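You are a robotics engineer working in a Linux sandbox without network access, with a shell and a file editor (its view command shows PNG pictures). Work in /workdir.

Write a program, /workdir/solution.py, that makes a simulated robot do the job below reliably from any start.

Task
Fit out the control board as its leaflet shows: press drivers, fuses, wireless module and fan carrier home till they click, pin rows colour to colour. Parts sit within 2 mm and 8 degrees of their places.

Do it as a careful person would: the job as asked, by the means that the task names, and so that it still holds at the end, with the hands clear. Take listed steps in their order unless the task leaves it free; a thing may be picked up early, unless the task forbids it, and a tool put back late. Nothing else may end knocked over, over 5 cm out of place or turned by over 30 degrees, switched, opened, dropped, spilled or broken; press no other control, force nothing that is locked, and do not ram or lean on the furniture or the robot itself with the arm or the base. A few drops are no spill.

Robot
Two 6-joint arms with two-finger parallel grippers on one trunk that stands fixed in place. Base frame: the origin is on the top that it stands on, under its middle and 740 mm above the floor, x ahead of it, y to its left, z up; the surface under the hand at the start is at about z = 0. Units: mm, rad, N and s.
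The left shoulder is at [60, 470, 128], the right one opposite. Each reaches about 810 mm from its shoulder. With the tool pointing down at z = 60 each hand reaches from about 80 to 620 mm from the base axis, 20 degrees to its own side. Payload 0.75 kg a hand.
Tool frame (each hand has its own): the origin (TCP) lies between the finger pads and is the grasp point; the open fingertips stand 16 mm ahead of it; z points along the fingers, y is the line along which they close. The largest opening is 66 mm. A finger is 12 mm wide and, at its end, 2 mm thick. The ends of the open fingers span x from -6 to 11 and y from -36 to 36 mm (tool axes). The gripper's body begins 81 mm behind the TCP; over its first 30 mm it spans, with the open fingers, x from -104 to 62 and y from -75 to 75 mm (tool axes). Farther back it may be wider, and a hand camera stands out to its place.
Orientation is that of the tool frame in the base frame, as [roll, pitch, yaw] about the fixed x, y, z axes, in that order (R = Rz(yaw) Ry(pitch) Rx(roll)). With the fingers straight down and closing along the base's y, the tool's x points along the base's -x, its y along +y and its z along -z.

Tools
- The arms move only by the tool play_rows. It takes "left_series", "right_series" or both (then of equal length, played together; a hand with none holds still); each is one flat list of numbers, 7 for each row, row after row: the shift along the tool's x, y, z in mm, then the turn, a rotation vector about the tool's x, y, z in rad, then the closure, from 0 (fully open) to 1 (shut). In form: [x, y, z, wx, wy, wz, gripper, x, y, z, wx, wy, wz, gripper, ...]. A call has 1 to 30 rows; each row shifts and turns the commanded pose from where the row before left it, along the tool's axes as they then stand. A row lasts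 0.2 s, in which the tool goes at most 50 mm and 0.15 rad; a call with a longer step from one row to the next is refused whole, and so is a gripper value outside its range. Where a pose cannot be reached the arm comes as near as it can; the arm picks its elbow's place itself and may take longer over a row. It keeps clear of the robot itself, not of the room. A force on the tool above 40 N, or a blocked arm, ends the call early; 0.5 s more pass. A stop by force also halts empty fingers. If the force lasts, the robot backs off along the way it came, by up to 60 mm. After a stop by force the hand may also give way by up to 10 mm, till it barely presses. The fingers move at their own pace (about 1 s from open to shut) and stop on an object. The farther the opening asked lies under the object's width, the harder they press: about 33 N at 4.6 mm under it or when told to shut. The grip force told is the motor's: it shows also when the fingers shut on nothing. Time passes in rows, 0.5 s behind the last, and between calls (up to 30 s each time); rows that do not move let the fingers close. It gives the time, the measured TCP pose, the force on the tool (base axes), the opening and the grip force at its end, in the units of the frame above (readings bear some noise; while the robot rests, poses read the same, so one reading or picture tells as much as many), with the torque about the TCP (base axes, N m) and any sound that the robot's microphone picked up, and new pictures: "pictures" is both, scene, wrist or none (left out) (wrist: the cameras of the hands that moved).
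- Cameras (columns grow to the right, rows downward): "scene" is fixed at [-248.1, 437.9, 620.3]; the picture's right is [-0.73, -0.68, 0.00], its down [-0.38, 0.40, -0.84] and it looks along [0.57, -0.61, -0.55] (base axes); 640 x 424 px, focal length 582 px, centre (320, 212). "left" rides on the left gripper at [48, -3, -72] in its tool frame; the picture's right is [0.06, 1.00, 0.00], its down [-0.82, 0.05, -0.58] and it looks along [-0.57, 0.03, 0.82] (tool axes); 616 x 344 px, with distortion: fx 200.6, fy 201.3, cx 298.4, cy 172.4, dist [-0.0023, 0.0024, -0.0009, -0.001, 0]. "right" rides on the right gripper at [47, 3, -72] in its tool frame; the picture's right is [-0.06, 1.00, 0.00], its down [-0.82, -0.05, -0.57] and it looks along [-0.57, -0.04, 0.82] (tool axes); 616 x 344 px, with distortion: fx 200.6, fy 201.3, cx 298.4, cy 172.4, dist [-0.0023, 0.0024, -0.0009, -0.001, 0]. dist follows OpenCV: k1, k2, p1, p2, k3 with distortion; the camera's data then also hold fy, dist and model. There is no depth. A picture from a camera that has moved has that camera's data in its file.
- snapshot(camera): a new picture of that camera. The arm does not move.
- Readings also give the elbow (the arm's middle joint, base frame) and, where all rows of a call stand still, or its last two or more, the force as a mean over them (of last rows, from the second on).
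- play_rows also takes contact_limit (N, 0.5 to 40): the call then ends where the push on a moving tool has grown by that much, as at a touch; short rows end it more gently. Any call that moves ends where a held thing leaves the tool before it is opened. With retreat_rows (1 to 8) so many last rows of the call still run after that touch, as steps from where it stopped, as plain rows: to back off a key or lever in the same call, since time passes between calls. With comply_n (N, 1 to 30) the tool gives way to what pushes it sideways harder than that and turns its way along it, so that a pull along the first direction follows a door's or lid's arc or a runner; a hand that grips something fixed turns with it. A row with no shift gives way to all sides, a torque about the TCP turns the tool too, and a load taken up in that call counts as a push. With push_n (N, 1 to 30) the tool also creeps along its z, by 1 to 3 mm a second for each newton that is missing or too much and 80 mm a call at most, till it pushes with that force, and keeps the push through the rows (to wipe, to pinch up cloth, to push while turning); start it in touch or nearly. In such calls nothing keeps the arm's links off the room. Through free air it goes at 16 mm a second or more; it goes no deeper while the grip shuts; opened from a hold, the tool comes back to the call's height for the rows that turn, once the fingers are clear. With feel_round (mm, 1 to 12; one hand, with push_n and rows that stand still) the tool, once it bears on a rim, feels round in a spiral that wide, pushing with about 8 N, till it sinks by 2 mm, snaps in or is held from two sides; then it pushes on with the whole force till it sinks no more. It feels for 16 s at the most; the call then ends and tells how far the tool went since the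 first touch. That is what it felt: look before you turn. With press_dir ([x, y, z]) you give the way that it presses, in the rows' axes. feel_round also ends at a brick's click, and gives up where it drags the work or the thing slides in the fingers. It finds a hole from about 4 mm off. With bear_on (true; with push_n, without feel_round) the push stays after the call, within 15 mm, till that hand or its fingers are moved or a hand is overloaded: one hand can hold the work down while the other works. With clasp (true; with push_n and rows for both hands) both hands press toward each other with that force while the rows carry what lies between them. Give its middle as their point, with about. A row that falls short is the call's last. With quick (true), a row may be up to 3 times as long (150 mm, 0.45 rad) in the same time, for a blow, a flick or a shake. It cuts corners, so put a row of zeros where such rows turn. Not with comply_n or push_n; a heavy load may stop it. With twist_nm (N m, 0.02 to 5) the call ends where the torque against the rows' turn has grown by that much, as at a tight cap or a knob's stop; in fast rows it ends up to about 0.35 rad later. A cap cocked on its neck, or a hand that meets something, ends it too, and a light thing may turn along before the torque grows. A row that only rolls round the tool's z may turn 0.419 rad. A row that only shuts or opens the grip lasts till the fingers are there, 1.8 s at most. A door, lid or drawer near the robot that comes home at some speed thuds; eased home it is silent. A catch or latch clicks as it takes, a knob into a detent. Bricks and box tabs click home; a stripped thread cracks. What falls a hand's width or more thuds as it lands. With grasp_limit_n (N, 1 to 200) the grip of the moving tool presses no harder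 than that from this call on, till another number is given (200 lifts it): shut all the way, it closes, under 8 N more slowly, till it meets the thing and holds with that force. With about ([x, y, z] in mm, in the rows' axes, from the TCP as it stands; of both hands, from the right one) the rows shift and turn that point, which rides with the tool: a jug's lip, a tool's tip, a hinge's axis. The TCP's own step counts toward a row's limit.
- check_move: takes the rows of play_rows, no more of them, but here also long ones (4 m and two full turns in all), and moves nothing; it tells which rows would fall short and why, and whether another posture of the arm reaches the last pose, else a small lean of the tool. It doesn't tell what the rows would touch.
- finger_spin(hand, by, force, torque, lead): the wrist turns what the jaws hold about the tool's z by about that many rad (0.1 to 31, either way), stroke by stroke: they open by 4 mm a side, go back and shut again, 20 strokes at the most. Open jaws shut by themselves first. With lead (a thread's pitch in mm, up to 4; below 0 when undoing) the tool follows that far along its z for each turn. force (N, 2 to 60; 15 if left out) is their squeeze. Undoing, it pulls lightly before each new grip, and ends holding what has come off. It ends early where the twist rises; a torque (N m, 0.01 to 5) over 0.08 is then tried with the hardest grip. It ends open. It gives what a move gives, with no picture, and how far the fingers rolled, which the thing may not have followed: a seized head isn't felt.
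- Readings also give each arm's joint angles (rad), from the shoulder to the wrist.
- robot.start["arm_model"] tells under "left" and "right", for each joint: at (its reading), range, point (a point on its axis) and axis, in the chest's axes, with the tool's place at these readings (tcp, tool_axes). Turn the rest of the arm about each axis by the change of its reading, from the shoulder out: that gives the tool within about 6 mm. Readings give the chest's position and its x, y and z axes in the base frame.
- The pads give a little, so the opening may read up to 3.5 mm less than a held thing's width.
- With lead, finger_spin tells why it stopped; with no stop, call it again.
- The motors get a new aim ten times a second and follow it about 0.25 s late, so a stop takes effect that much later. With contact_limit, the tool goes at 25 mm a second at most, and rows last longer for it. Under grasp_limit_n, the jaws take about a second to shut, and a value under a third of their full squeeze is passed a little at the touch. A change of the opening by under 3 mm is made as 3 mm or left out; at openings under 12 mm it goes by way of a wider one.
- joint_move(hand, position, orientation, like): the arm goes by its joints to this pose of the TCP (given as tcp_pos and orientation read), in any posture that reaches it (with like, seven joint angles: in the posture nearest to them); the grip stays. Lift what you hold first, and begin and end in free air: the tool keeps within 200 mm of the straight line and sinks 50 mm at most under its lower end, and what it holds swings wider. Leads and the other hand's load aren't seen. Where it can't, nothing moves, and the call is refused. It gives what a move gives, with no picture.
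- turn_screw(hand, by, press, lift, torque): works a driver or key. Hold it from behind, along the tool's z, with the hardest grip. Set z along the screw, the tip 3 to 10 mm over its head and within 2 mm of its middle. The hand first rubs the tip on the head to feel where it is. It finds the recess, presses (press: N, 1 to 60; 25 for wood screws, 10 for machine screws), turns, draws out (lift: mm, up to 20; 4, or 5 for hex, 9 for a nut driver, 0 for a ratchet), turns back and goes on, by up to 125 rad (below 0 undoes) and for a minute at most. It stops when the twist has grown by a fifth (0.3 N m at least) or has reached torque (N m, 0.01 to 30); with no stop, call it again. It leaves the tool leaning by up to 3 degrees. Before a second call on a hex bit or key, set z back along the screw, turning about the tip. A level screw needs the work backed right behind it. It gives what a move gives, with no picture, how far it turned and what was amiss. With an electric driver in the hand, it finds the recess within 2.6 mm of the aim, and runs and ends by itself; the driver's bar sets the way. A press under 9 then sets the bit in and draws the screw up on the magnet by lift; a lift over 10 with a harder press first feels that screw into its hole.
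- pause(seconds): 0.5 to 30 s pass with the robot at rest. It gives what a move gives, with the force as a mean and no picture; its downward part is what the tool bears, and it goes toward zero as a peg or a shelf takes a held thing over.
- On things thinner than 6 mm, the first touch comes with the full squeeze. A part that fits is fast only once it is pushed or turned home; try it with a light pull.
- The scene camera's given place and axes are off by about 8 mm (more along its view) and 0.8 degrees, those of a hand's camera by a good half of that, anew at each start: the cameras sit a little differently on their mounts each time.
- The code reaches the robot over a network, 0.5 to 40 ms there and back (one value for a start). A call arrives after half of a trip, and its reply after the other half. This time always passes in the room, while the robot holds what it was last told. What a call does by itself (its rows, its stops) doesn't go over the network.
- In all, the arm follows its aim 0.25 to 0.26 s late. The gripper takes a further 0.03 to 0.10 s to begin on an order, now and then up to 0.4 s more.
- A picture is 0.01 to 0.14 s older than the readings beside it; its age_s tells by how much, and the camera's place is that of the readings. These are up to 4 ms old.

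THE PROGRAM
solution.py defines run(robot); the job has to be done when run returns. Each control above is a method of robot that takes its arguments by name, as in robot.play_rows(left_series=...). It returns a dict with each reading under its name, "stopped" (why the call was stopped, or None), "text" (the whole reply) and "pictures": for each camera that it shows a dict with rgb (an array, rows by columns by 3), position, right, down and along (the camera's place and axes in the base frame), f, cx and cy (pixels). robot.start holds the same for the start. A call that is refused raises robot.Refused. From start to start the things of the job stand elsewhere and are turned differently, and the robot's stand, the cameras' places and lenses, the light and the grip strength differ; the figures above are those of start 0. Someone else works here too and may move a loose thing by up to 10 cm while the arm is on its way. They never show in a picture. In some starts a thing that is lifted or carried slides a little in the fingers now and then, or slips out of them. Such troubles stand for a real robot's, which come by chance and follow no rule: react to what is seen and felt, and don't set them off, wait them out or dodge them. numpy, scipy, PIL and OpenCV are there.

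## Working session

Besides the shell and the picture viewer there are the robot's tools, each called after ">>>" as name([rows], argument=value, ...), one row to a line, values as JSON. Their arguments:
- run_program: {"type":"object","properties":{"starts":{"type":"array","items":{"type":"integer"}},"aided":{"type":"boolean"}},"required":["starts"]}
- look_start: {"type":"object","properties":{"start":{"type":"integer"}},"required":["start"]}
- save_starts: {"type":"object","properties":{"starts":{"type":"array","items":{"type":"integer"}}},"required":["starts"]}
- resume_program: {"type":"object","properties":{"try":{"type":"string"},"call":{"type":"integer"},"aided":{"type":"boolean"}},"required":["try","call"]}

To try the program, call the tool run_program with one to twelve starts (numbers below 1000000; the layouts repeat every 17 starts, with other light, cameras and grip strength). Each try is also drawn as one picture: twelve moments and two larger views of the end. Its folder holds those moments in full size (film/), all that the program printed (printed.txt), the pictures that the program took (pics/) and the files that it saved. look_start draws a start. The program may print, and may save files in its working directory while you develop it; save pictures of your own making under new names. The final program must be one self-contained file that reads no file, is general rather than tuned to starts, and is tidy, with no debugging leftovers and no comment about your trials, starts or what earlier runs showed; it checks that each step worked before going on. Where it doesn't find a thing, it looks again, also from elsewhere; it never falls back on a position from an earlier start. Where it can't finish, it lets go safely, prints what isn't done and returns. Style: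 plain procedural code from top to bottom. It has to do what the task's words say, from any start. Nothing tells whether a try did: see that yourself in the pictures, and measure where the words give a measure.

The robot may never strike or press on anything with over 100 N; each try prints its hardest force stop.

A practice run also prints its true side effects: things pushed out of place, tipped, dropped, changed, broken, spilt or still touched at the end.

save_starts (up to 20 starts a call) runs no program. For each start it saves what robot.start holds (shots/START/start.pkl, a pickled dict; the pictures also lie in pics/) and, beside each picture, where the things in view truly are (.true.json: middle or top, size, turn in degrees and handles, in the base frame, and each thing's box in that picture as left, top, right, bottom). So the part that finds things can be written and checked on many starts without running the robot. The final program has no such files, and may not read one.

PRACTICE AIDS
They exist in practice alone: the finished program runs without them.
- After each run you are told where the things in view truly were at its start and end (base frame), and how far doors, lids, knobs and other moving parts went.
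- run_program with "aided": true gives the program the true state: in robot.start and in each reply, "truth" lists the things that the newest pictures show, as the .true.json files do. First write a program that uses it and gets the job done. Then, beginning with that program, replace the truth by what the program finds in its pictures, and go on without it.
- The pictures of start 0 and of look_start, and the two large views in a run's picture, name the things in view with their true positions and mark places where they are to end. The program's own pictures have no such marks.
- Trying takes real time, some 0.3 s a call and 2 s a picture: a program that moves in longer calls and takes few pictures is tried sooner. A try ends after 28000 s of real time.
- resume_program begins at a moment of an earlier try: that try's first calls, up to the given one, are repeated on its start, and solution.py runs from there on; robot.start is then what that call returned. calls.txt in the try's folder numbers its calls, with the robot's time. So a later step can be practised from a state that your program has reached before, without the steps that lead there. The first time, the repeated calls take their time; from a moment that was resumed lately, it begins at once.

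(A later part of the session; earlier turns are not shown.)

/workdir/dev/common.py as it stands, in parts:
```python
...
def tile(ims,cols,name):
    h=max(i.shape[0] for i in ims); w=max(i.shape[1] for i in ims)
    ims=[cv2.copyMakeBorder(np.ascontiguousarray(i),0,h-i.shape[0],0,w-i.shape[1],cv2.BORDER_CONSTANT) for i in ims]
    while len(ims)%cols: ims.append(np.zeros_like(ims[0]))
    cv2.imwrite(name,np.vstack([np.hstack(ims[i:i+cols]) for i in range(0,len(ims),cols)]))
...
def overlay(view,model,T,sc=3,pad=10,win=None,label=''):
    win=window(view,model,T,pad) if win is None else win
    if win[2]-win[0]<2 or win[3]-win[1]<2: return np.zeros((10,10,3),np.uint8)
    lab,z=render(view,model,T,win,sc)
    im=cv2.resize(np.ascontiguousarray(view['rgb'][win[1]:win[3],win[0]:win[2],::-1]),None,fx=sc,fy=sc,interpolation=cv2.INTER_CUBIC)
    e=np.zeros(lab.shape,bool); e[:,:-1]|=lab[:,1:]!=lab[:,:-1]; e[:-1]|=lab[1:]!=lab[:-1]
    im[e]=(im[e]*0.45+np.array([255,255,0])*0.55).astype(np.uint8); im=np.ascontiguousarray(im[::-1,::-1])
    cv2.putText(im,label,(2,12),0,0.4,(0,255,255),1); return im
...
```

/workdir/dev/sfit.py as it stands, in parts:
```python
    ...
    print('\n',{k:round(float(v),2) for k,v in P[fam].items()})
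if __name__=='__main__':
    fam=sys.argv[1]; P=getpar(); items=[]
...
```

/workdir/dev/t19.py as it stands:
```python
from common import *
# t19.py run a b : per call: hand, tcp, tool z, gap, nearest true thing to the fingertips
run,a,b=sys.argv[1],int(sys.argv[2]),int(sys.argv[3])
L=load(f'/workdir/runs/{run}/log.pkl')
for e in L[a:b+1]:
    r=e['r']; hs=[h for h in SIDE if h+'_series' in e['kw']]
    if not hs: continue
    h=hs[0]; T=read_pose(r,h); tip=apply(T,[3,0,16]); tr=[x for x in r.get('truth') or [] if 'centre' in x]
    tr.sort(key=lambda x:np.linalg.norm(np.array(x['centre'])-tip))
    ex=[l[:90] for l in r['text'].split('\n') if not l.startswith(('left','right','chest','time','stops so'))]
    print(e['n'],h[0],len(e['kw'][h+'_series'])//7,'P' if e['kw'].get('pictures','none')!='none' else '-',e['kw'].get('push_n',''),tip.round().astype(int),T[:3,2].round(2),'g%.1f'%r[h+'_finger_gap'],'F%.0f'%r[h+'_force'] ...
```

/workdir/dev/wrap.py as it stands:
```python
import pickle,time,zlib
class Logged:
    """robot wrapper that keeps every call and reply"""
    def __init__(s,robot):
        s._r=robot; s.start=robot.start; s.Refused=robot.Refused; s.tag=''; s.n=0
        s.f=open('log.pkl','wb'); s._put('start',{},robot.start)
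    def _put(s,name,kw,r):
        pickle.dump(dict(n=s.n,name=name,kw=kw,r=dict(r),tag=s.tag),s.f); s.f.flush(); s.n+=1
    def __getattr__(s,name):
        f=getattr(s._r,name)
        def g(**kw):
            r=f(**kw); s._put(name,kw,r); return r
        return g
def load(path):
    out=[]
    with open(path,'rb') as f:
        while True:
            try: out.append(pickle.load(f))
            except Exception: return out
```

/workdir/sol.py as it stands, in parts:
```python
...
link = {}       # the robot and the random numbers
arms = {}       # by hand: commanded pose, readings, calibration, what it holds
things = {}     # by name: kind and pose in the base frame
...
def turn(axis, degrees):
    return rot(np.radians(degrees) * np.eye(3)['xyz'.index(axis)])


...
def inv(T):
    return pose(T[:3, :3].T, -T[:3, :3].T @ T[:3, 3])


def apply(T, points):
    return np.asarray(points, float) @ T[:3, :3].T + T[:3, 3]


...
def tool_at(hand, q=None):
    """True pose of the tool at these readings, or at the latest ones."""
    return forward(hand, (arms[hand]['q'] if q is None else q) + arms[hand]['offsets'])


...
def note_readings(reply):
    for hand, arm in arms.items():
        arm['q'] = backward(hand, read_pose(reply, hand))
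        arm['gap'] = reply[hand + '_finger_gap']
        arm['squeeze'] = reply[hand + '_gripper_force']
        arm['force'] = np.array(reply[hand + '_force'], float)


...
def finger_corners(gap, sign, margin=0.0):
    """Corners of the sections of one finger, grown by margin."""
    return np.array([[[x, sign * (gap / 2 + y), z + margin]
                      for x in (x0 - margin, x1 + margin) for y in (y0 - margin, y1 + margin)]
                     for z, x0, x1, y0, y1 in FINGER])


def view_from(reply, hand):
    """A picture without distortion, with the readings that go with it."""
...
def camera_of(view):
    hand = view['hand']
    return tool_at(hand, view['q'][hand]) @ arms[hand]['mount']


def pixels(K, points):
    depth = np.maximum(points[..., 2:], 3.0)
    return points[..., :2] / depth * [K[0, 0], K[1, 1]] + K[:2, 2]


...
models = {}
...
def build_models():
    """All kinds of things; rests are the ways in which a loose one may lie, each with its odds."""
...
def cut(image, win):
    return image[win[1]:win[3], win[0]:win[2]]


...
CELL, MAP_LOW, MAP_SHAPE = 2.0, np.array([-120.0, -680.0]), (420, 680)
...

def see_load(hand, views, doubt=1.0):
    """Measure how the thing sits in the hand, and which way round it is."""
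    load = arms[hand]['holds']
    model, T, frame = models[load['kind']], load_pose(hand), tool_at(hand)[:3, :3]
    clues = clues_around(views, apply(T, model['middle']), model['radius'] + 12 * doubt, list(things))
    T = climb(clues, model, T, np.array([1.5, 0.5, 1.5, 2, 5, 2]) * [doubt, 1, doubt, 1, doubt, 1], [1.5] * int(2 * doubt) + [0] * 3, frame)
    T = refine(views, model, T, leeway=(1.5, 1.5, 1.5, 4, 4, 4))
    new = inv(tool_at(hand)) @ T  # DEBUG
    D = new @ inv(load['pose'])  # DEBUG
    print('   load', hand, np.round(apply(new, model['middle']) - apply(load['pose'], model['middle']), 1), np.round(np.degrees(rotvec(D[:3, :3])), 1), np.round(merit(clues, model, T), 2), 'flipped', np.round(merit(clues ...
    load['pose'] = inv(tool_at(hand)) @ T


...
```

```bash
cd /workdir; cat >> dev/common.py <<'P'
import copy
R18=['018_start%d'%s for s in(0,3,6,7,14,16)]
def each_case(run,fns):
    L=load(f'/workdir/runs/{run}/log.pkl'); C=load(f'/workdir/runs/{run}/cases.pkl')
    if not models: build_models()
    for c in C:
        if c['fn'] not in fns: continue
        def back(a):
            if isinstance(a,dict) and 'VIEW' in a:
                k=a['VIEW']; j=k
                while 'left_tcp_pos' not in L[j]['r']: j-=1
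                note_readings(L[j]['r']); v=view_from(L[k]['r'],a['hand']); v['n']=k; return v
            if isinstance(a,list): return [back(b) for b in a]
            return a
        arms.update(copy.deepcopy(c['arms'])); args=[back(a) for a in c['args']]
        arms.update(copy.deepcopy(c['arms'])); things.clear(); things.update(copy.deepcopy(c['things']))
        link.update(random=np.random.default_rng(0),clutter=c.get('clutter',np.zeros(MAP_SHAPE)).astype(np.float32))
        yield c,args,L
WORD=dict(blue='blue',gold='gold',red='red',yellow='yellow',module='wireless',carrier='carrier')
def true_of(L,n,kind,p,near=0):
    for k in sorted(range(max(n-near,0),min(n+near+1,len(L))),key=lambda k:abs(k-n)):
        tr=[x for x in L[k]['r'].get('truth') or [] if WORD[kind] in x['name']]
        if tr: return min(tr,key=lambda x:np.linalg.norm(np.array(x['centre'])-p))
def tilt_of(T): return np.degrees(np.arccos(np.clip(T[2,2],-1,1)))
def yaw_of(T):
    R=T[:3,:3]@turn('z',-90); return np.degrees(np.arctan2(R[1,0],R[0,0]))
P
cat > dev/t22.py <<'P'
from common import *
for run in sys.argv[1:] or R18:
    for c,(name,views),L in each_case(run,['relocate']):
        th=c['after'][1][name]; T=th['pose']; k=th['kind']; m=apply(T,models[k]['middle']); t=true_of(L,c['n'],k,m)
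        if not t: print(run[9:],c['n'],k,'no truth',m); continue
        print(run[9:],c['n'],k,len(views),'err',(m-t['centre']).round(1),'z',t['centre'][2],'tilt %d/%.0f'%(t['tilt'],tilt_of(T)),'yaw %d/%.0f'%(t['yaw'],yaw_of(T)),'q%.2f'%th.get('quality',0))
P
python dev/t22.py | awk '{printf "%-82s%s",$0,(NR%2?"|":"\n")}' | sed 's/  */ /g'
```

```text
0 23 blue 1 err [-0.1 -1.2 0.6] z 7.0 tilt 101/95 yaw 131/172 q0.63 |0 24 blue 2 err [ 0.4 -2.2 1. ] z 7.0 tilt 101/101 yaw 131/128 q0.70 
0 51 blue 1 err [ 1.2 -2. 1.3] z 7.0 tilt 101/96 yaw 20/4 q0.66 |0 52 blue 2 err [ 1.3 -2.4 1.2] z 7.0 tilt 101/98 yaw 20/27 q0.68 
0 87 blue 1 err [ 0.7 -1.5 0.9] z 12.0 tilt 180/179 yaw 83/83 q0.51 |0 88 blue 2 err [ 0.9 -2. 0.5] z 12.0 tilt 180/179 yaw 83/83 q0.51 
0 115 blue 1 err [ 1.6 -2.5 -0.7] z 12.0 tilt 180/178 yaw -71/-72 q0.62 |0 130 blue 1 err [ 1.7 -3.7 -0.6] z 12.0 tilt 180/177 yaw -62/-62 q0.56 
0 131 blue 2 err [ 1.4 -3.4 -0. ] z 12.0 tilt 180/178 yaw -62/-62 q0.57 |0 189 blue 1 err [ 0.9 -1.5 0.9] z 7.0 tilt 101/102 yaw 90/87 q0.47 
0 190 blue 2 err [ 1.5 -1.4 0.3] z 7.0 tilt 101/103 yaw 90/89 q0.50 |0 201 blue 1 err [ 2. -0.5 0.7] z 7.0 tilt 101/102 yaw 90/89 q0.53 
0 203 blue 1 err [ 1.8 -3.3 2.7] z 7.0 tilt 101/107 yaw 90/114 q0.71 |0 204 blue 2 err [ 0.9 -2.6 1.3] z 7.0 tilt 101/101 yaw 90/88 q0.67 
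0 237 gold 1 err [-0.2 -0.4 2. ] z 7.0 tilt 101/91 yaw 155/-117 q0.49 |0 238 gold 2 err [ 1.5 -1.9 -0.9] z 7.0 tilt 101/95 yaw 155/161 q0.63 
0 254 gold 1 err [ 2.8 -1.6 0.6] z 7.0 tilt 101/93 yaw 150/161 q0.64 |0 256 gold 1 err [ 2.4 -3.5 -0.2] z 7.0 tilt 101/93 yaw 150/174 q0.64 
0 257 gold 2 err [ 2.7 -3.8 -0.7] z 7.0 tilt 101/96 yaw 150/155 q0.68 |0 286 red 1 err [ 1.5 -2.8 -0.3] z 3.0 tilt 90/89 yaw 58/58 q0.77 
0 287 red 2 err [ 1.2 -2.4 -1.1] z 3.0 tilt 90/89 yaw 58/58 q0.77 |0 326 yellow 1 err [ 1. -2.4 1.5] z 3.0 tilt 90/94 yaw -27/-27 q0.60 
0 327 yellow 2 err [ 0.9 -2.1 0.3] z 3.0 tilt 90/95 yaw -27/-27 q0.58 |0 370 module 1 err [ 2.3 -1.7 0.4] z 7.0 tilt 0/1 yaw -88/-89 q0.39 
0 371 module 2 err [ 2.7 -1.4 0.2] z 7.0 tilt 0/4 yaw -88/-88 q0.42 |0 388 carrier 1 err [-0. -1.7 -0.7] z 24.0 tilt 0/1 yaw 28/28 q0.75 
0 389 carrier 2 err [ 0.1 -1.6 -0.5] z 24.0 tilt 0/0 yaw 28/28 q0.75 |3 23 blue 1 err [-7.8 -0.9 1.5] z 7.0 tilt 101/93 yaw -49/25 q0.58 
3 24 blue 2 err [-7.4 0.2 1.7] z 7.0 tilt 101/100 yaw -49/-60 q0.64 |3 42 blue 1 err [-8.5 0.8 0.8] z 7.0 tilt 101/101 yaw -120/-121 q0.64 
3 57 blue 1 err [-9. 0.8 1. ] z 7.0 tilt 101/97 yaw -120/-82 q0.59 |3 58 blue 2 err [-8.7 0.2 0.9] z 7.0 tilt 101/96 yaw -120/-105 q0.61 
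3 89 blue 1 err [-6.2 0.2 2.5] z 7.0 tilt 101/95 yaw 66/130 q0.61 |3 90 blue 2 err [-7.8 0.3 1.3] z 7.0 tilt 101/97 yaw 66/32 q0.61 
3 105 blue 1 err [-6.8 -0.5 2.2] z 7.0 tilt 101/100 yaw 66/102 q0.64 |3 106 blue 2 err [-8.1 -0.2 1.2] z 7.0 tilt 101/99 yaw 66/53 q0.62 
3 140 blue 1 err [-7.5 -0.1 0.7] z 7.0 tilt 101/99 yaw 135/133 q0.61 |3 141 blue 2 err [-8. 0.2 1.4] z 7.0 tilt 101/101 yaw 135/135 q0.63 
3 167 gold 1 err [-9. 1.1 0.9] z 7.0 tilt 101/92 yaw 76/124 q0.61 |3 168 gold 2 err [-8.5 1.3 1.3] z 7.0 tilt 101/94 yaw 76/128 q0.61 
3 201 red 1 err [-7.5 0.3 -0.7] z 3.0 tilt 90/91 yaw 74/74 q0.72 |3 202 red 2 err [-8. 0.3 -1.2] z 3.0 tilt 90/91 yaw 74/74 q0.61 
3 220 red 1 err [-8.1 0.8 0.3] z 3.0 tilt 90/96 yaw -29/-30 q0.71 |3 235 red 1 err [-8.3 0.7 0.1] z 3.0 tilt 90/95 yaw -29/-29 q0.72 
3 236 red 2 err [-8.3 0.9 -0.3] z 3.0 tilt 90/95 yaw -29/-29 q0.73 |3 285 carrier 1 err [-8.2 -1. -0. ] z 24.0 tilt 0/1 yaw -73/-73 q0.76 
3 286 carrier 2 err [-8.2 -1.2 -0.1] z 24.0 tilt 0/1 yaw -73/-73 q0.76 |3 296 carrier 1 err [-7.8 -2.1 -0.2] z 24.0 tilt 0/1 yaw -60/-60 q0.74 
3 298 yellow 1 err [-3.8 -4.5 -2.3] z 9.0 tilt 180/113 yaw 42/-139 q0.52 |3 344 yellow 1 err [-6.6 -2. 2.5] z 9.0 tilt 180/153 yaw 42/-137 q0.16 
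3 345 yellow 2 err [-8.5 0.2 1.3] z 9.0 tilt 180/179 yaw 42/43 q0.39 |3 359 yellow 1 err [-5.8 2.3 1.4] z 9.0 tilt 180/73 yaw 30/-149 q0.57 
3 360 yellow 1 err [-7.5 1.7 1.4] z 9.0 tilt 180/94 yaw 30/-145 q0.25 |3 361 yellow 2 err [-7.8 1.3 1.4] z 9.0 tilt 180/95 yaw 30/-148 q0.33 
3 376 yellow 1 err [-9.1 -0.2 0.5] z 9.0 tilt 180/86 yaw 29/-13 q0.23 |3 377 yellow 1 err [-6.6 1.3 1.4] z 9.0 tilt 180/76 yaw 29/-135 q0.51 
3 378 yellow 2 err [-7.5 0.8 1.8] z 9.0 tilt 180/78 yaw 29/-141 q0.53 |3 391 yellow no truth [173.9 0.23 10.53] 
3 392 yellow no truth [176.24 1.53 10.27] |3 393 yellow no truth [175.9 1.18 10.5 ] 
3 407 yellow 1 err [-9. -0. 1.3] z 9.0 tilt 180/98 yaw 30/-155 q0.44 |3 422 yellow 1 err [-10.9 0.9 1.3] z 9.0 tilt 180/11 yaw 30/26 q0.41 
3 437 yellow 1 err [-11.1 0.8 1.5] z 9.0 tilt 180/13 yaw 30/26 q0.39 |3 451 yellow 1 err [-7.8 -0.9 0.6] z 9.0 tilt 180/178 yaw 30/32 q0.43 
3 452 yellow 2 err [-8.2 0.2 -0.1] z 9.0 tilt 180/180 yaw 30/30 q0.37 |3 489 module 1 err [-3.3 9. 4.1] z 11.0 tilt 18/30 yaw 126/131 q0.15 
3 505 module 1 err [-57.4 343.4 2.9] z 11.0 tilt 18/27 yaw 126/13 q0.28 |3 520 module 1 err [-1.2 8.8 6.4] z 11.0 tilt 18/19 yaw 126/128 q0.26 
3 522 module 2 err [-7.5 0.2 2. ] z 11.0 tilt 18/17 yaw 126/124 q0.21 |3 542 carrier 1 err [-8.1 -2.3 0. ] z 24.0 tilt 0/1 yaw -60/-60 q0.76 
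3 543 carrier 2 err [-8.1 -2.2 -0.2] z 24.0 tilt 0/1 yaw -60/-60 q0.74 |6 23 blue 1 err [-3.1 0.3 5.3] z 7.0 tilt 101/118 yaw 139/58 q0.62 
6 24 blue 2 err [-1.6 -0.8 0.9] z 7.0 tilt 101/109 yaw 139/144 q0.65 |6 53 blue 1 err [-3.6 0.9 2. ] z 7.0 tilt 101/110 yaw -107/-115 q0.71 
6 54 blue 2 err [ 0.4 54.9 2. ] z 7.0 tilt 101/110 yaw -107/-115 q0.71 |6 69 blue 1 err [-3.7 0.7 2.2] z 7.0 tilt 101/107 yaw -107/-107 q0.69 
6 70 blue 2 err [-3.6 0.9 1. ] z 7.0 tilt 101/106 yaw -107/-103 q0.70 |6 100 blue 1 err [-6.1 2. 0.6] z 7.0 tilt 101/107 yaw -29/-28 q0.44 
6 101 blue 2 err [-5.6 1.8 -0.3] z 7.0 tilt 101/105 yaw -29/-26 q0.52 |6 132 gold 1 err [-4.4 1.5 0.5] z 7.0 tilt 101/102 yaw -63/-62 q0.45 
6 133 gold 2 err [-4.2 1.5 0.3] z 7.0 tilt 101/102 yaw -63/-62 q0.48 |6 161 red 1 err [-5.1 0.6 0.5] z 4.0 tilt 97/98 yaw -104/-105 q0.68 
6 176 red 1 err [-4.8 0.9 0.1] z 4.0 tilt 97/99 yaw -104/-103 q0.67 |6 191 red 1 err [-5. 0.8 0.8] z 4.0 tilt 97/93 yaw -104/76 q0.80 
6 192 red 2 err [-4.9 0.7 0.6] z 4.0 tilt 97/92 yaw -104/77 q0.81 |6 208 red 1 err [-4. 0.2 -0. ] z 3.0 tilt 90/84 yaw -121/59 q0.80 
6 209 red 1 err [-3.8 0.5 0.4] z 3.0 tilt 90/93 yaw -121/60 q0.68 |6 210 red 2 err [-4.5 0.2 0.7] z 3.0 tilt 90/97 yaw -121/59 q0.68 
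6 241 yellow 1 err [-4.2 1.5 -0.5] z 3.0 tilt 90/91 yaw 70/70 q0.60 |6 242 yellow 2 err [-4.8 1.2 -0.9] z 3.0 tilt 90/91 yaw 70/70 q0.63 
6 270 module 1 err [-3.3 1.8 2.2] z 7.0 tilt 0/6 yaw -171/-171 q0.47 |6 271 module 2 err [-3.1 1.5 0.7] z 7.0 tilt 0/8 yaw -171/-171 q0.48 
6 413 module 1 err [ 22.8 582.8 -15.2] z 27.0 tilt 19/18 yaw -89/86 q0.22 |7 23 blue 1 err [-0.2 0.9 1.2] z 7.0 tilt 101/101 yaw 18/31 q0.65 
7 24 blue 2 err [-0.2 1.7 0.4] z 7.0 tilt 101/99 yaw 18/18 q0.65 |7 57 blue 1 err [ 0.5 -0.7 0.7] z 7.0 tilt 101/100 yaw 152/147 q0.59 
7 58 blue 2 err [ 0.5 -0.9 0.4] z 7.0 tilt 101/99 yaw 152/142 q0.66 |7 68 blue 1 err [2.2 3.2 1.3] z 7.0 tilt 101/102 yaw 91/77 q0.48 
7 69 blue 1 err [3. 3. 2.4] z 7.0 tilt 101/106 yaw 91/119 q0.63 |7 70 blue 2 err [1.6 3.2 0.3] z 7.0 tilt 101/102 yaw 91/102 q0.62 
7 101 blue 1 err [ 1.6 -4.3 2.2] z 7.0 tilt 101/104 yaw -119/-99 q0.61 |7 102 blue 2 err [ 1.7 -3.9 3.9] z 7.0 tilt 101/107 yaw -119/-93 q0.60 
7 119 blue 1 err [1.7 0. 1.1] z 7.0 tilt 101/95 yaw 122/104 q0.35 |7 120 blue 1 err [2. 1.1 2.9] z 7.0 tilt 101/106 yaw 122/147 q0.57 
7 121 blue 2 err [1. 0.5 1.1] z 7.0 tilt 101/104 yaw 122/123 q0.60 |7 162 gold 1 err [ 2.7 -2.1 1. ] z 7.0 tilt 101/101 yaw -19/-25 q0.64 
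7 163 gold 2 err [ 2.6 -1.6 1.1] z 7.0 tilt 101/99 yaw -19/-59 q0.69 |7 183 gold 1 err [0.4 1.1 1.1] z 7.0 tilt 101/102 yaw 2/9 q0.65 
7 198 gold 1 err [ 2.3 -0.1 2.8] z 7.0 tilt 101/92 yaw 2/83 q0.54 |7 199 gold 2 err [0.3 1.1 0.5] z 7.0 tilt 101/98 yaw 2/23 q0.65 
7 230 red 1 err [-0.1 1. 0.5] z 3.0 tilt 90/91 yaw 170/170 q0.72 |7 231 red 2 err [-0.2 1.1 0.7] z 3.0 tilt 90/91 yaw 170/170 q0.75 
7 254 red 1 err [-0. 0.5 0.1] z 3.0 tilt 90/91 yaw 170/169 q0.73 |7 255 red 2 err [-0.4 1.5 0.4] z 3.0 tilt 90/92 yaw 170/169 q0.72 
7 277 red 1 err [-0.6 1.5 0. ] z 3.0 tilt 90/90 yaw 170/170 q0.73 |7 278 red 2 err [-0.8 1.6 0.2] z 3.0 tilt 90/91 yaw 170/170 q0.75 
7 290 red 1 err [-0.5 0.7 1.3] z 3.0 tilt 90/91 yaw -179/-180 q0.73 |7 291 red 1 err [0.5 1.4 0.9] z 3.0 tilt 90/94 yaw -179/-180 q0.76 
7 292 red 2 err [ 0.4 1.5 -0. ] z 3.0 tilt 90/95 yaw -179/180 q0.77 |7 324 yellow 1 err [ 3.2 0.8 -0.7] z 3.0 tilt 90/87 yaw -82/-83 q0.62 
7 325 yellow 2 err [ 3.9 1.6 -0.8] z 3.0 tilt 90/89 yaw -82/-83 q0.56 |7 358 module 1 err [-0.7 -3.6 2.1] z 7.0 tilt 0/7 yaw -12/-12 q0.38 
7 359 module 2 err [-0.9 -3.7 3.3] z 7.0 tilt 0/9 yaw -12/-11 q0.39 |7 401 module 1 err [-2.6 -0.4 2.9] z 22.0 tilt 29/30 yaw -90/-91 q0.32 
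7 402 module 2 err [-2.3 -1. 1.9] z 22.0 tilt 29/29 yaw -90/-90 q0.34 |7 421 carrier 1 err [-0.9 -0.9 0.8] z 24.0 tilt 0/1 yaw 86/-95 q0.68 
7 422 carrier 2 err [-0.8 -0.7 0.5] z 24.0 tilt 0/0 yaw 86/-95 q0.69 |14 24 blue 1 err [-4.4 -3.1 2.6] z 7.0 tilt 101/101 yaw 102/53 q0.59 
14 25 blue 2 err [-3.2 -2.5 1.8] z 7.0 tilt 101/99 yaw 102/100 q0.63 |14 40 blue 1 err [-0.7 -0.8 1.2] z 7.0 tilt 101/99 yaw 120/140 q0.64 
14 42 blue 1 err [-0.8 -2.4 1.1] z 7.0 tilt 101/106 yaw 120/-62 q0.61 |14 43 blue 2 err [-0.4 -2.7 0.5] z 7.0 tilt 101/106 yaw 120/-58 q0.59 
14 89 blue 1 err [-0. -2.9 2.3] z 32.0 tilt 2/14 yaw 97/96 q0.31 |14 90 blue 2 err [ 0.5 -3.1 2.7] z 32.0 tilt 2/14 yaw 97/96 q0.25 
14 129 blue 1 err [-1.9 -4.6 1.3] z 7.0 tilt 101/102 yaw 44/37 q0.38 |14 130 blue 2 err [-1.5 -4.1 0.9] z 7.0 tilt 101/102 yaw 44/46 q0.41 
14 143 blue 1 err [-0.1 -1.6 0.7] z 7.0 tilt 101/102 yaw 63/62 q0.36 |14 145 blue 1 err [ 0.1 -3. 3.3] z 7.0 tilt 101/113 yaw 63/84 q0.62 
14 146 blue 2 err [-0.8 -2.1 -0.1] z 7.0 tilt 101/102 yaw 63/65 q0.63 |14 168 blue 1 err [-1.4 -0.8 1. ] z 7.0 tilt 101/107 yaw -120/-99 q0.68 
14 183 blue 1 err [-0.8 -0.8 1.2] z 7.0 tilt 101/106 yaw -120/-117 q0.69 |14 184 blue 2 err [-0.7 -0.9 0.7] z 7.0 tilt 101/105 yaw -120/-119 q0.68 
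14 213 blue 1 err [-1.1 -3.3 2. ] z 11.0 tilt 101/110 yaw 80/81 q0.60 |14 214 blue 2 err [-1.5 -2.7 0.9] z 11.0 tilt 101/103 yaw 80/75 q0.60 
14 248 gold 1 err [-0.1 -2.6 3.3] z 17.0 tilt 13/11 yaw -39/-40 q0.31 |14 249 gold 2 err [ 0.4 -2.9 1. ] z 17.0 tilt 13/12 yaw -39/-40 q0.34 
14 266 red 1 err [-3.5 -0.8 1.7] z 3.0 tilt 90/66 yaw -147/-144 q0.74 |14 267 red 2 err [-3.8 -0.8 -1.9] z 3.0 tilt 90/90 yaw -147/33 q0.52 
14 276 red 1 err [-0.6 -0.8 0. ] z 3.0 tilt 90/81 yaw -149/32 q0.75 |14 278 red 1 err [-0.4 -1.5 0.7] z 3.0 tilt 90/91 yaw -149/31 q0.74 
14 279 red 2 err [-0.4 -2.1 -0.3] z 3.0 tilt 90/95 yaw -149/31 q0.73 |14 309 yellow 1 err [-0.3 -3.4 0.8] z 3.0 tilt 90/97 yaw -108/-110 q0.50 
14 310 yellow 2 err [-0. -3.6 -1.1] z 3.0 tilt 90/82 yaw -108/-109 q0.59 |14 336 module 1 err [-2.6 0.4 0.7] z 7.0 tilt 0/3 yaw 51/50 q0.42 
14 337 module 2 err [-2.5 0.6 0.4] z 7.0 tilt 0/2 yaw 51/50 q0.45 |14 355 carrier 1 err [-7.2 -2.1 1.4] z 24.0 tilt 0/1 yaw -91/-92 q0.73 
14 356 carrier 2 err [-7.2 -2.3 1. ] z 24.0 tilt 0/0 yaw -91/-92 q0.73 |16 22 blue 1 err [-1.1 0.4 1.5] z 7.0 tilt 101/99 yaw 172/-160 q0.62 
16 23 blue 2 err [-0.9 -0.1 2.2] z 7.0 tilt 101/102 yaw 172/164 q0.67 |16 58 blue 1 err [-0.6 0.5 1. ] z 7.0 tilt 101/101 yaw -159/-147 q0.62 
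16 59 blue 2 err [-0.2 0.4 0.8] z 7.0 tilt 101/101 yaw -159/-156 q0.64 |16 93 carrier 1 err [-1.2 -0.1 1.2] z 24.0 tilt 0/1 yaw -19/-19 q0.53 
16 94 carrier 2 err [-1.2 -0.2 0.6] z 24.0 tilt 0/0 yaw -19/-19 q0.53 |16 105 carrier 1 err [-1.7 0.7 0.7] z 24.0 tilt 0/0 yaw -30/-30 q0.68 
16 107 blue 1 err [-0.1 0.6 -0.3] z 7.0 tilt 101/101 yaw 55/57 q0.50 |16 108 blue 2 err [-0.2 1.1 -0.5] z 7.0 tilt 101/102 yaw 55/57 q0.52 
16 140 gold 1 err [-0.3 0.3 1.2] z 7.0 tilt 101/100 yaw 177/176 q0.22 |16 141 gold 2 err [-0.3 0.1 1.4] z 7.0 tilt 101/101 yaw 177/-174 q0.35 
16 173 red 1 err [-0.5 0.6 -0.4] z 3.0 tilt 90/87 yaw 31/32 q0.69 |16 174 red 2 err [-0.4 0.7 -0.2] z 3.0 tilt 90/87 yaw 31/31 q0.72 
16 203 yellow 1 err [-0.6 -0.1 0.2] z 3.0 tilt 90/88 yaw -116/-115 q0.53 |16 204 yellow 2 err [-0.4 -0.2 0.7] z 3.0 tilt 90/96 yaw -116/-116 q0.58 
16 232 module 1 err [-0.1 0.3 1. ] z 7.0 tilt 0/6 yaw -30/-30 q0.42 |16 233 module 2 err [-0.3 -0.1 1.7] z 7.0 tilt 0/8 yaw -30/-30 q0.42 
16 296 module 1 err [ 30.1 582.9 -11.6] z 25.0 tilt 13/25 yaw -90/1 q0.23 |16 297 module 2 err [ 30.2 580.8 -15.3] z 25.0 tilt 13/7 yaw -90/-2 q0.26 
```

```bash
cd /workdir; cat > dev/t23.py <<'P'
from common import *
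# overlays of logged relocate results: t23.py run:n,n ...
ims=[]
for a in sys.argv[1:]:
    run,ns=a.split(':'); ns=list(map(int,ns.split(',')))
    for c,(name,views),L in each_case(run,['relocate']):
        if c['n'] not in ns: continue
        th=c['after'][1][name]; v=views[-1]; T=inv(camera_of(v))@th['pose']; m=models[th['kind']]
        p=pixels(v['K'],apply(T,m['middle'])).astype(int); win=np.clip(np.r_[p-36,p+36],0,[616,344,616,344])
        ims+=[cv2.resize(np.ascontiguousarray(cut(v['rgb'],win)[::-1,::-1,::-1]),None,fx=3,fy=3,interpolation=cv2.INTER_CUBIC),overlay(v,m,T,3,win=win,label=f"{run[9:]} {c['n']}")]
tile(ims,6,'v/a.png')
P
python dev/t23.py 018_start3:298,345,359,361,378,437,452,489,505,522 018_start16:233,297 018_start7:359,402 018_start14:90
```

```text
(no output)
```

View /workdir/v/a.png

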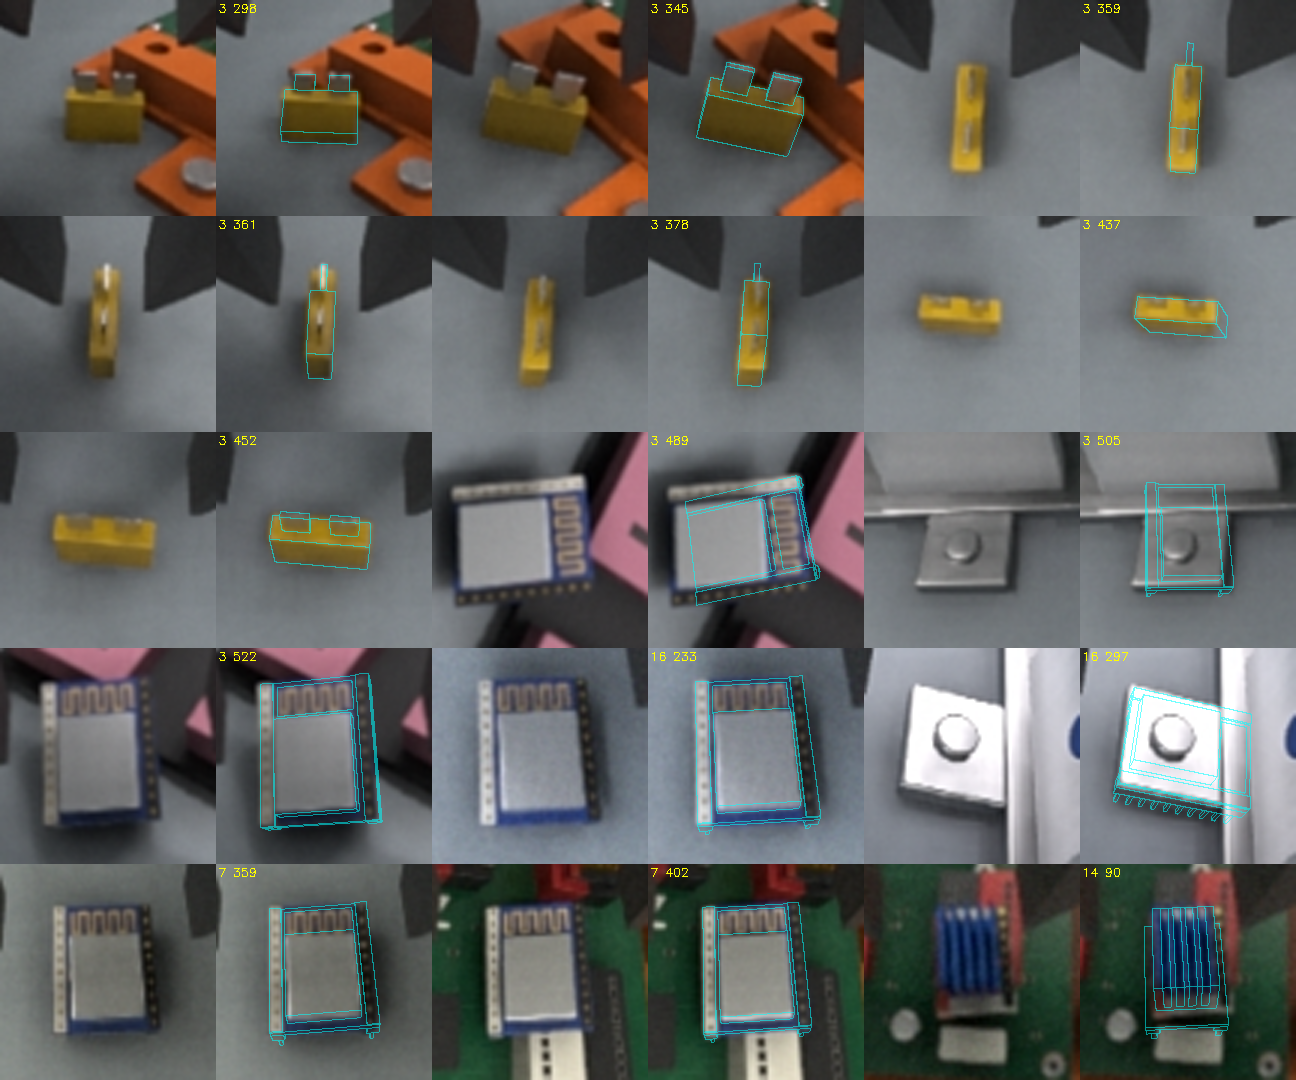

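```bash
cd /workdir; p() { awk "/== $2/{p=1} /== $3/{exit} p" runs/018_start$1/printed.txt | grep -v "^   [a-z0-9].* q \|relocate" | cut -c1-130; }; p 7 "10 A fuse 0" "10 A fuse 2"; python dev/t19.py 018_start7 231 239 | cut -c1-130; p 7 "driver E 0" "driver E 1" | tail -8;  python dev/t19.py 018_start7 170 176 | cut -c1-130; p 14 "driver X 1" "driver Y 2" | grep -v "grip \|board"; python dev/t19.py 018_start14 104 116 | cut -c1-130; python dev/t19.py 018_start14 153 160 | cut -c1-130
```

```text
== 10 A fuse 0 call 228 cpu 47
   grip left move 2 4.3 5 [ 0.01  0.03 -1.  ] [230. -17.  18.]
   grip left move 2 3.1 5 [-0.   -0.02 -1.  ] [229. -14.  18.]
   grip left move 2 3.0 5 [-0.   -0.02 -1.  ] [229. -14.  19.]
   at [-0.54 -0.92 -0.82 -0.   -0.   -0.  ] [-2.1  6.2  0.6]
   gap left 11.5 18.5 28.1 [-5.2 11.   0.8]
10 A fuse: the grip missed
== 10 A fuse 1 call 240 cpu 48
   grip left move 2 3.0 5 [ 0.    0.01 -1.  ] [228. -18.  17.]
   grip left move 2 3.1 5 [-0.   -0.01 -1.  ] [228. -17.  18.]
   grip left move 2 3.0 5 [-0.01 -0.03 -1.  ] [228. -16.  18.]
   at [-0.3  -0.51 -0.38 -0.01  0.   -0.  ] [-6.5 15.8 -0.2]
   gap left 11.5 18.5 27.6 [-5.8 14.1  0.2]
10 A fuse: the grip missed
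231 l 2 P  [228  -3  22] [-0.07  0.   -1.  ] g28.1 F-1 [('red fuse', [226, -15, 3], 170, 90)]
232 l 6 -  [227  -6   5] [-0.06 -0.02 -1.  ] g28.1 F4 [('red fuse', [226, -15, 3], 170, 90)]
233 l 1 -  [227  -5   2] [-0.06 -0.01 -1.  ] g28.1 F4 [('red fuse', [226, -15, 3], 170, 90)]
234 l 1 -  [228  -5   2] [-0.06 -0.01 -1.  ] g28.1 F-1 [('red fuse', [226, -15, 3], 170, 90)]
235 l 1 -  [228  -7   4] [-0.06 -0.01 -1.  ] g28.1 F-0 [('red fuse', [226, -15, 3], 170, 90)]
236 l 1 -  [228  -6   4] [-0.06 -0.01 -1.  ] g28.1 F1 [('red fuse', [226, -15, 3], 170, 90)]
237 l 1 -  [228  -6   4] [-0.06 -0.01 -1.  ] g11.5 F1 [('red fuse', [226, -18, 3], 170, 89)]
238 l 1 -  [229  -6   4] [-0.06 -0.01 -1.  ] g24.4 F3 [('red fuse', [226, -18, 3], 170, 90)]
239 l 6 -  [228  -5  44] [-0.07 -0.   -1.  ] g24.4 F-7 [('red fuse', [225, -17, 3], 170, 90)]
   grip left pass 0 3.6 5 [ 0.2  -0.05 -0.98] [449. 109.  19.]
   grip left pass 0 2.7 5 [ 0.05  0.13 -0.99] [451. 107.  20.]
   at [-0.33 -0.14  0.67  0.   -0.   -0.  ] [-12.3  13.4  -1.4]
   gap left 19.2 20.3 28.1 [-6.7  6.9  3.2]
   meet [235.  30.  60.] [-0.27 -0.77 -0.59] [-0.27  0.76 -0.59] [0.84 0.31 2.06 1.46 0.8  1.53] [0.95 0.41 1.84 1.34 0.74 0.11]
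   load left [-0.5 -0.1 -0.4] [-0.8  5.5  1.8] [1258.18    0.68] flipped [1179.88    0.58] gap 19.2
driver E: the right hand did not get there
   set down left [230.  30.   9.] [-0.12  0.01 -0.99]
170 l 6 -  [451 118  41] [-0.03  0.12 -0.99] g19.2 F-7 [('gold motor driver', [456, 109, 46], -47, 102)]
171 l 30 -  [276  29  93] [-0.39 -0.56 -0.73] g19.2 F-2 [('gold motor driver', [269, 29, 90], 72, 87)]
172 l 18 P  [244  30  63] [-0.25 -0.8  -0.55] g19.2 F3 [('gold motor driver', [236, 26, 63], 62, 54)]
173 r 10 P  [253  -9  79] [-0.27  0.68 -0.68] g21.1 F2 [('gold motor driver', [236, 26, 62], 62, 54)]
174 r 10 -  [ 198 -327  179] [ 0.01  0.01 -1.  ] g21.1 F3 [('blue motor driver', [349, -144, 26], -90, 7)]
175 l 30 -  [206  35  82] [-0.36 -0.19 -0.91] g19.2 F-3 [('gold motor driver', [208, 34, 81], 44, 118)]
176 l 12 -  [231  39  38] [-0.18  0.02 -0.98] g19.2 F4 [('gold motor driver', [236, 31, 41], 3, 108)]
== driver X 1 call 76 cpu 28
   at [ 0.99 -0.15 -0.56  0.01  0.    0.01] [-4.  -7.1  0.2]
   gap right 9.3 11.2 32.6 [-1.5 -2.9  1.3]
   over [-0.57  0.09  7.55  0.04  0.19 -0.1 ]
   push 12 ['h: [-3.8, 0.1, -2.2]'] [ 4.5 11.1  9.7] 9.2
   now [-4.27  0.12  3.46  0.22  0.25  0.35]
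   push 20 [] [-3.6  0.5 23.5] 9.2
   now [-4.2   0.43  3.07  0.95 -0.17  0.3 ]
   push 29 [] [-6.1 -3.  32.3] 9.3
   push 27 [] [-6.2 -2.9 31.3] 0.0
   seated 0 -3.08 [array([31.75, -0.17]), array([55.64, -0.15]), array([-32.28,  -0.19])]
== driver Y 0 call 114 cpu 39
driver Y: the right hand did not get there
== driver Y 1 call 116 cpu 39
   at [ 0.07 -0.19  0.43  0.    0.01  0.  ] [-7.1 -6.5  0. ]
   gap right 19.1 20.3 32.6 [-5.4 -6.8  1.4]
   set down right [172.  -5.   9.] [ 0.21  0.36 -0.91]
   at [-0.6   0.4   0.18  0.    0.   -0.  ] [1.4 0.2 1.4]
   gap left 19.2 20.3 33.3 [ 0.5 -1.3  5.7]
   meet [190.   0. 130.] [-0.27 -0.78 -0.57] [-0.27  0.78 -0.57] [1.03 0.17 2.   1.25 0.72 1.86] [1.01 0.15 1.99 1.25 0.72 0.36]
   load left [ 0.6  0.4 -0.7] [-2.1 -0.  -0.9] [1107.86    0.63] flipped [940.85   0.49] gap 19.2
   load left [-3.1 -0.5 -1.8] [2.3 0.5 1.3] [472.59   0.19] flipped [537.83   0.21] gap 19.2
   load left [-0.5 -1.7  0.2] [-0.   1.5 -0.3] [626.72   0.24] flipped [404.4    0.15] gap 19.2
   at [-0.49  0.15  0.35  0.    0.   -0.  ] [-4.7 -8.7  0.1]
   gap right 14.1 11.2 33.2 [-2.9 -7.7  1. ]
   set down left [178.   5.   9.] [ 0.01  0.02 -1.  ]
104 r 20 - 29 [ 292 -169   30] [ 0.03  0.04 -1.  ] g9.3 F32 [('blue motor driver', [298, -175, 29], -90, 18)]
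105 r 1 -  [ 292 -169   30] [ 0.03  0.04 -1.  ] g19.2 F0 [('blue motor driver', [298, -175, 29], -90, 18)]
106 r 5 P  [ 291 -176   41] [-0.   -0.01 -1.  ] g19.2 F-7 [('blue motor driver', [298, -175, 29], -92, 18)]
107 r 1 -  [ 292 -174   43] [ 0.01  0.   -1.  ] g0.0 F-3 [('blue motor driver', [298, -175, 29], -91, 18)]
108 r 3 -  [ 301 -169   50] [ 0.03  0.02 -1.  ] g0.0 F-4 [('blue motor driver', [298, -175, 29], -91, 18)]
109 r 1 -  [ 301 -167   46] [ 0.04  0.04 -1.  ] g0.0 F-2 [('blue motor driver', [298, -175, 29], -91, 18)]
110 r 1 -  [ 299 -169   44] [ 0.04  0.04 -1.  ] g0.0 F-2 [('blue motor driver', [298, -175, 29], -91, 18)]
111 r 1 -  [ 298 -171   42] [ 0.03  0.03 -1.  ] g0.0 F0 [('blue motor driver', [298, -175, 29], -91, 18)]
112 r 2 -  [ 299 -170   44] [ 0.04  0.04 -1.  ] g0.0 F-6 [('blue motor driver', [298, -175, 29], -91, 18)]
113 r 25 - 27 [ 304 -159   42] [ 0.08  0.1  -0.99] g0.0 F31 [('blue motor driver', [298, -172, 30], -90, 21)]
114 r 5 P  [ 299 -174   61] [ 0.01 -0.01 -1.  ] g30.0 F-3 [('blue motor driver', [297, -178, 30], -90, 21)]
115 r 12 P  [ 382 -161   45] [ 0.28  0.29 -0.91] g30.0 F5 [('blue motor driver', [404, -138, 7], 44, 101)]
116 r 8 -  [ 204 -325  172] [ 0.01 -0.02 -1.  ] g30.0 F3 [('red fuse', [149, -277, 3], -147, 90)]
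153 l 1 P  [184  -1 119] [-0.27 -0.76 -0.59] g19.2 F-3 [('blue motor driver', [193, -2, 132], 65, 54)]
154 r 10 P  [206 -42 160] [-0.27  0.77 -0.58] g21.1 F0 [('blue motor driver', [193, -1, 132], 65, 54)]
155 r 5 P  [195 -10 140] [-0.26  0.77 -0.59] g21.1 F1 [('blue motor driver', [193, -1, 132], 65, 54)]
156 r 4 -  [193   3 128] [-0.27  0.75 -0.6 ] g21.1 F0 [('blue motor driver', [193, -1, 133], 65, 54)]
157 r 1 -  [193   4 128] [-0.27  0.75 -0.6 ] g14.1 F1 [('blue motor driver', [193, -1, 133], 65, 54)]
158 r 1 -  [193   4 128] [-0.27  0.75 -0.6 ] g20.1 F0 [('blue motor driver', [193, -1, 133], 65, 54)]
159 r 6 -  [205 -31 149] [-0.27  0.75 -0.61] g20.1 F-3 [('blue motor driver', [193, -1, 133], 64, 54)]
160 r 10 -  [ 199 -325  184] [ 0.03  0.03 -1.  ] g20.1 F2 [('red fuse', [149, -277, 3], -147, 90)]
```

```bash
cd /workdir; cat > dev/t24.py <<'P'
from common import *
# overlays of logged see_load results: t24.py run:n,n ...
ims=[]
def fingers_on(im,v,win,sc):
    C=inv(camera_of(v))
    for h in arms:
        for s in(1,-1):
            c=apply(C@tool_at(h,v['q'][h]),finger_corners(v['gap'][h],s)[:2]); uv=(pixels(v['K'],c)-win[:2]+0.5)*sc
            uv=np.array([im.shape[1],im.shape[0]])-uv
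            for a,b in((0,1),(1,3),(3,2),(2,0)): cv2.line(im,tuple(uv[0,a].astype(int)),tuple(uv[0,b].astype(int)),(0,255,0) if h=='left' else (255,0,255),1)
            for a in range(4): cv2.line(im,tuple(uv[0,a].astype(int)),tuple(uv[1,a].astype(int)),(0,255,0) if h=='left' else (255,0,255),1)
    return im
def pair(v,m,P,label,half=44):
    T=inv(camera_of(v))@P; p=pixels(v['K'],apply(T,m['middle'])).astype(int); win=np.clip(np.r_[p-half,p+half],0,[616,344,616,344])
    return [cv2.resize(np.ascontiguousarray(cut(v['rgb'],win)[::-1,::-1,::-1]),None,fx=2.5,fy=2.5,interpolation=cv2.INTER_CUBIC),fingers_on(overlay(v,m,T,3,win=win,label=label),v,win,3)]
if __name__=='__main__':
  for a in sys.argv[1:]:
    run,ns=a.split(':'); ns=list(map(int,ns.split(',')))
    for c,args,L in each_case(run,['see_load']):
        if c['n'] not in ns: continue
        hand,views=args[:2]; ld=c['after'][0][hand]['holds']
        for v in views: ims+=pair(v,models[ld['kind']],tool_at(hand)@ld['pose'],f"{run[9:]} {c['n']} {v['n']}{v['hand'][0]}")[1:]
  tile(ims,6,'v/a.png')
P
python dev/t24.py 018_start14:155 018_start3:33,209 018_start0:141,146,161,99
```

```text
(no output)
```

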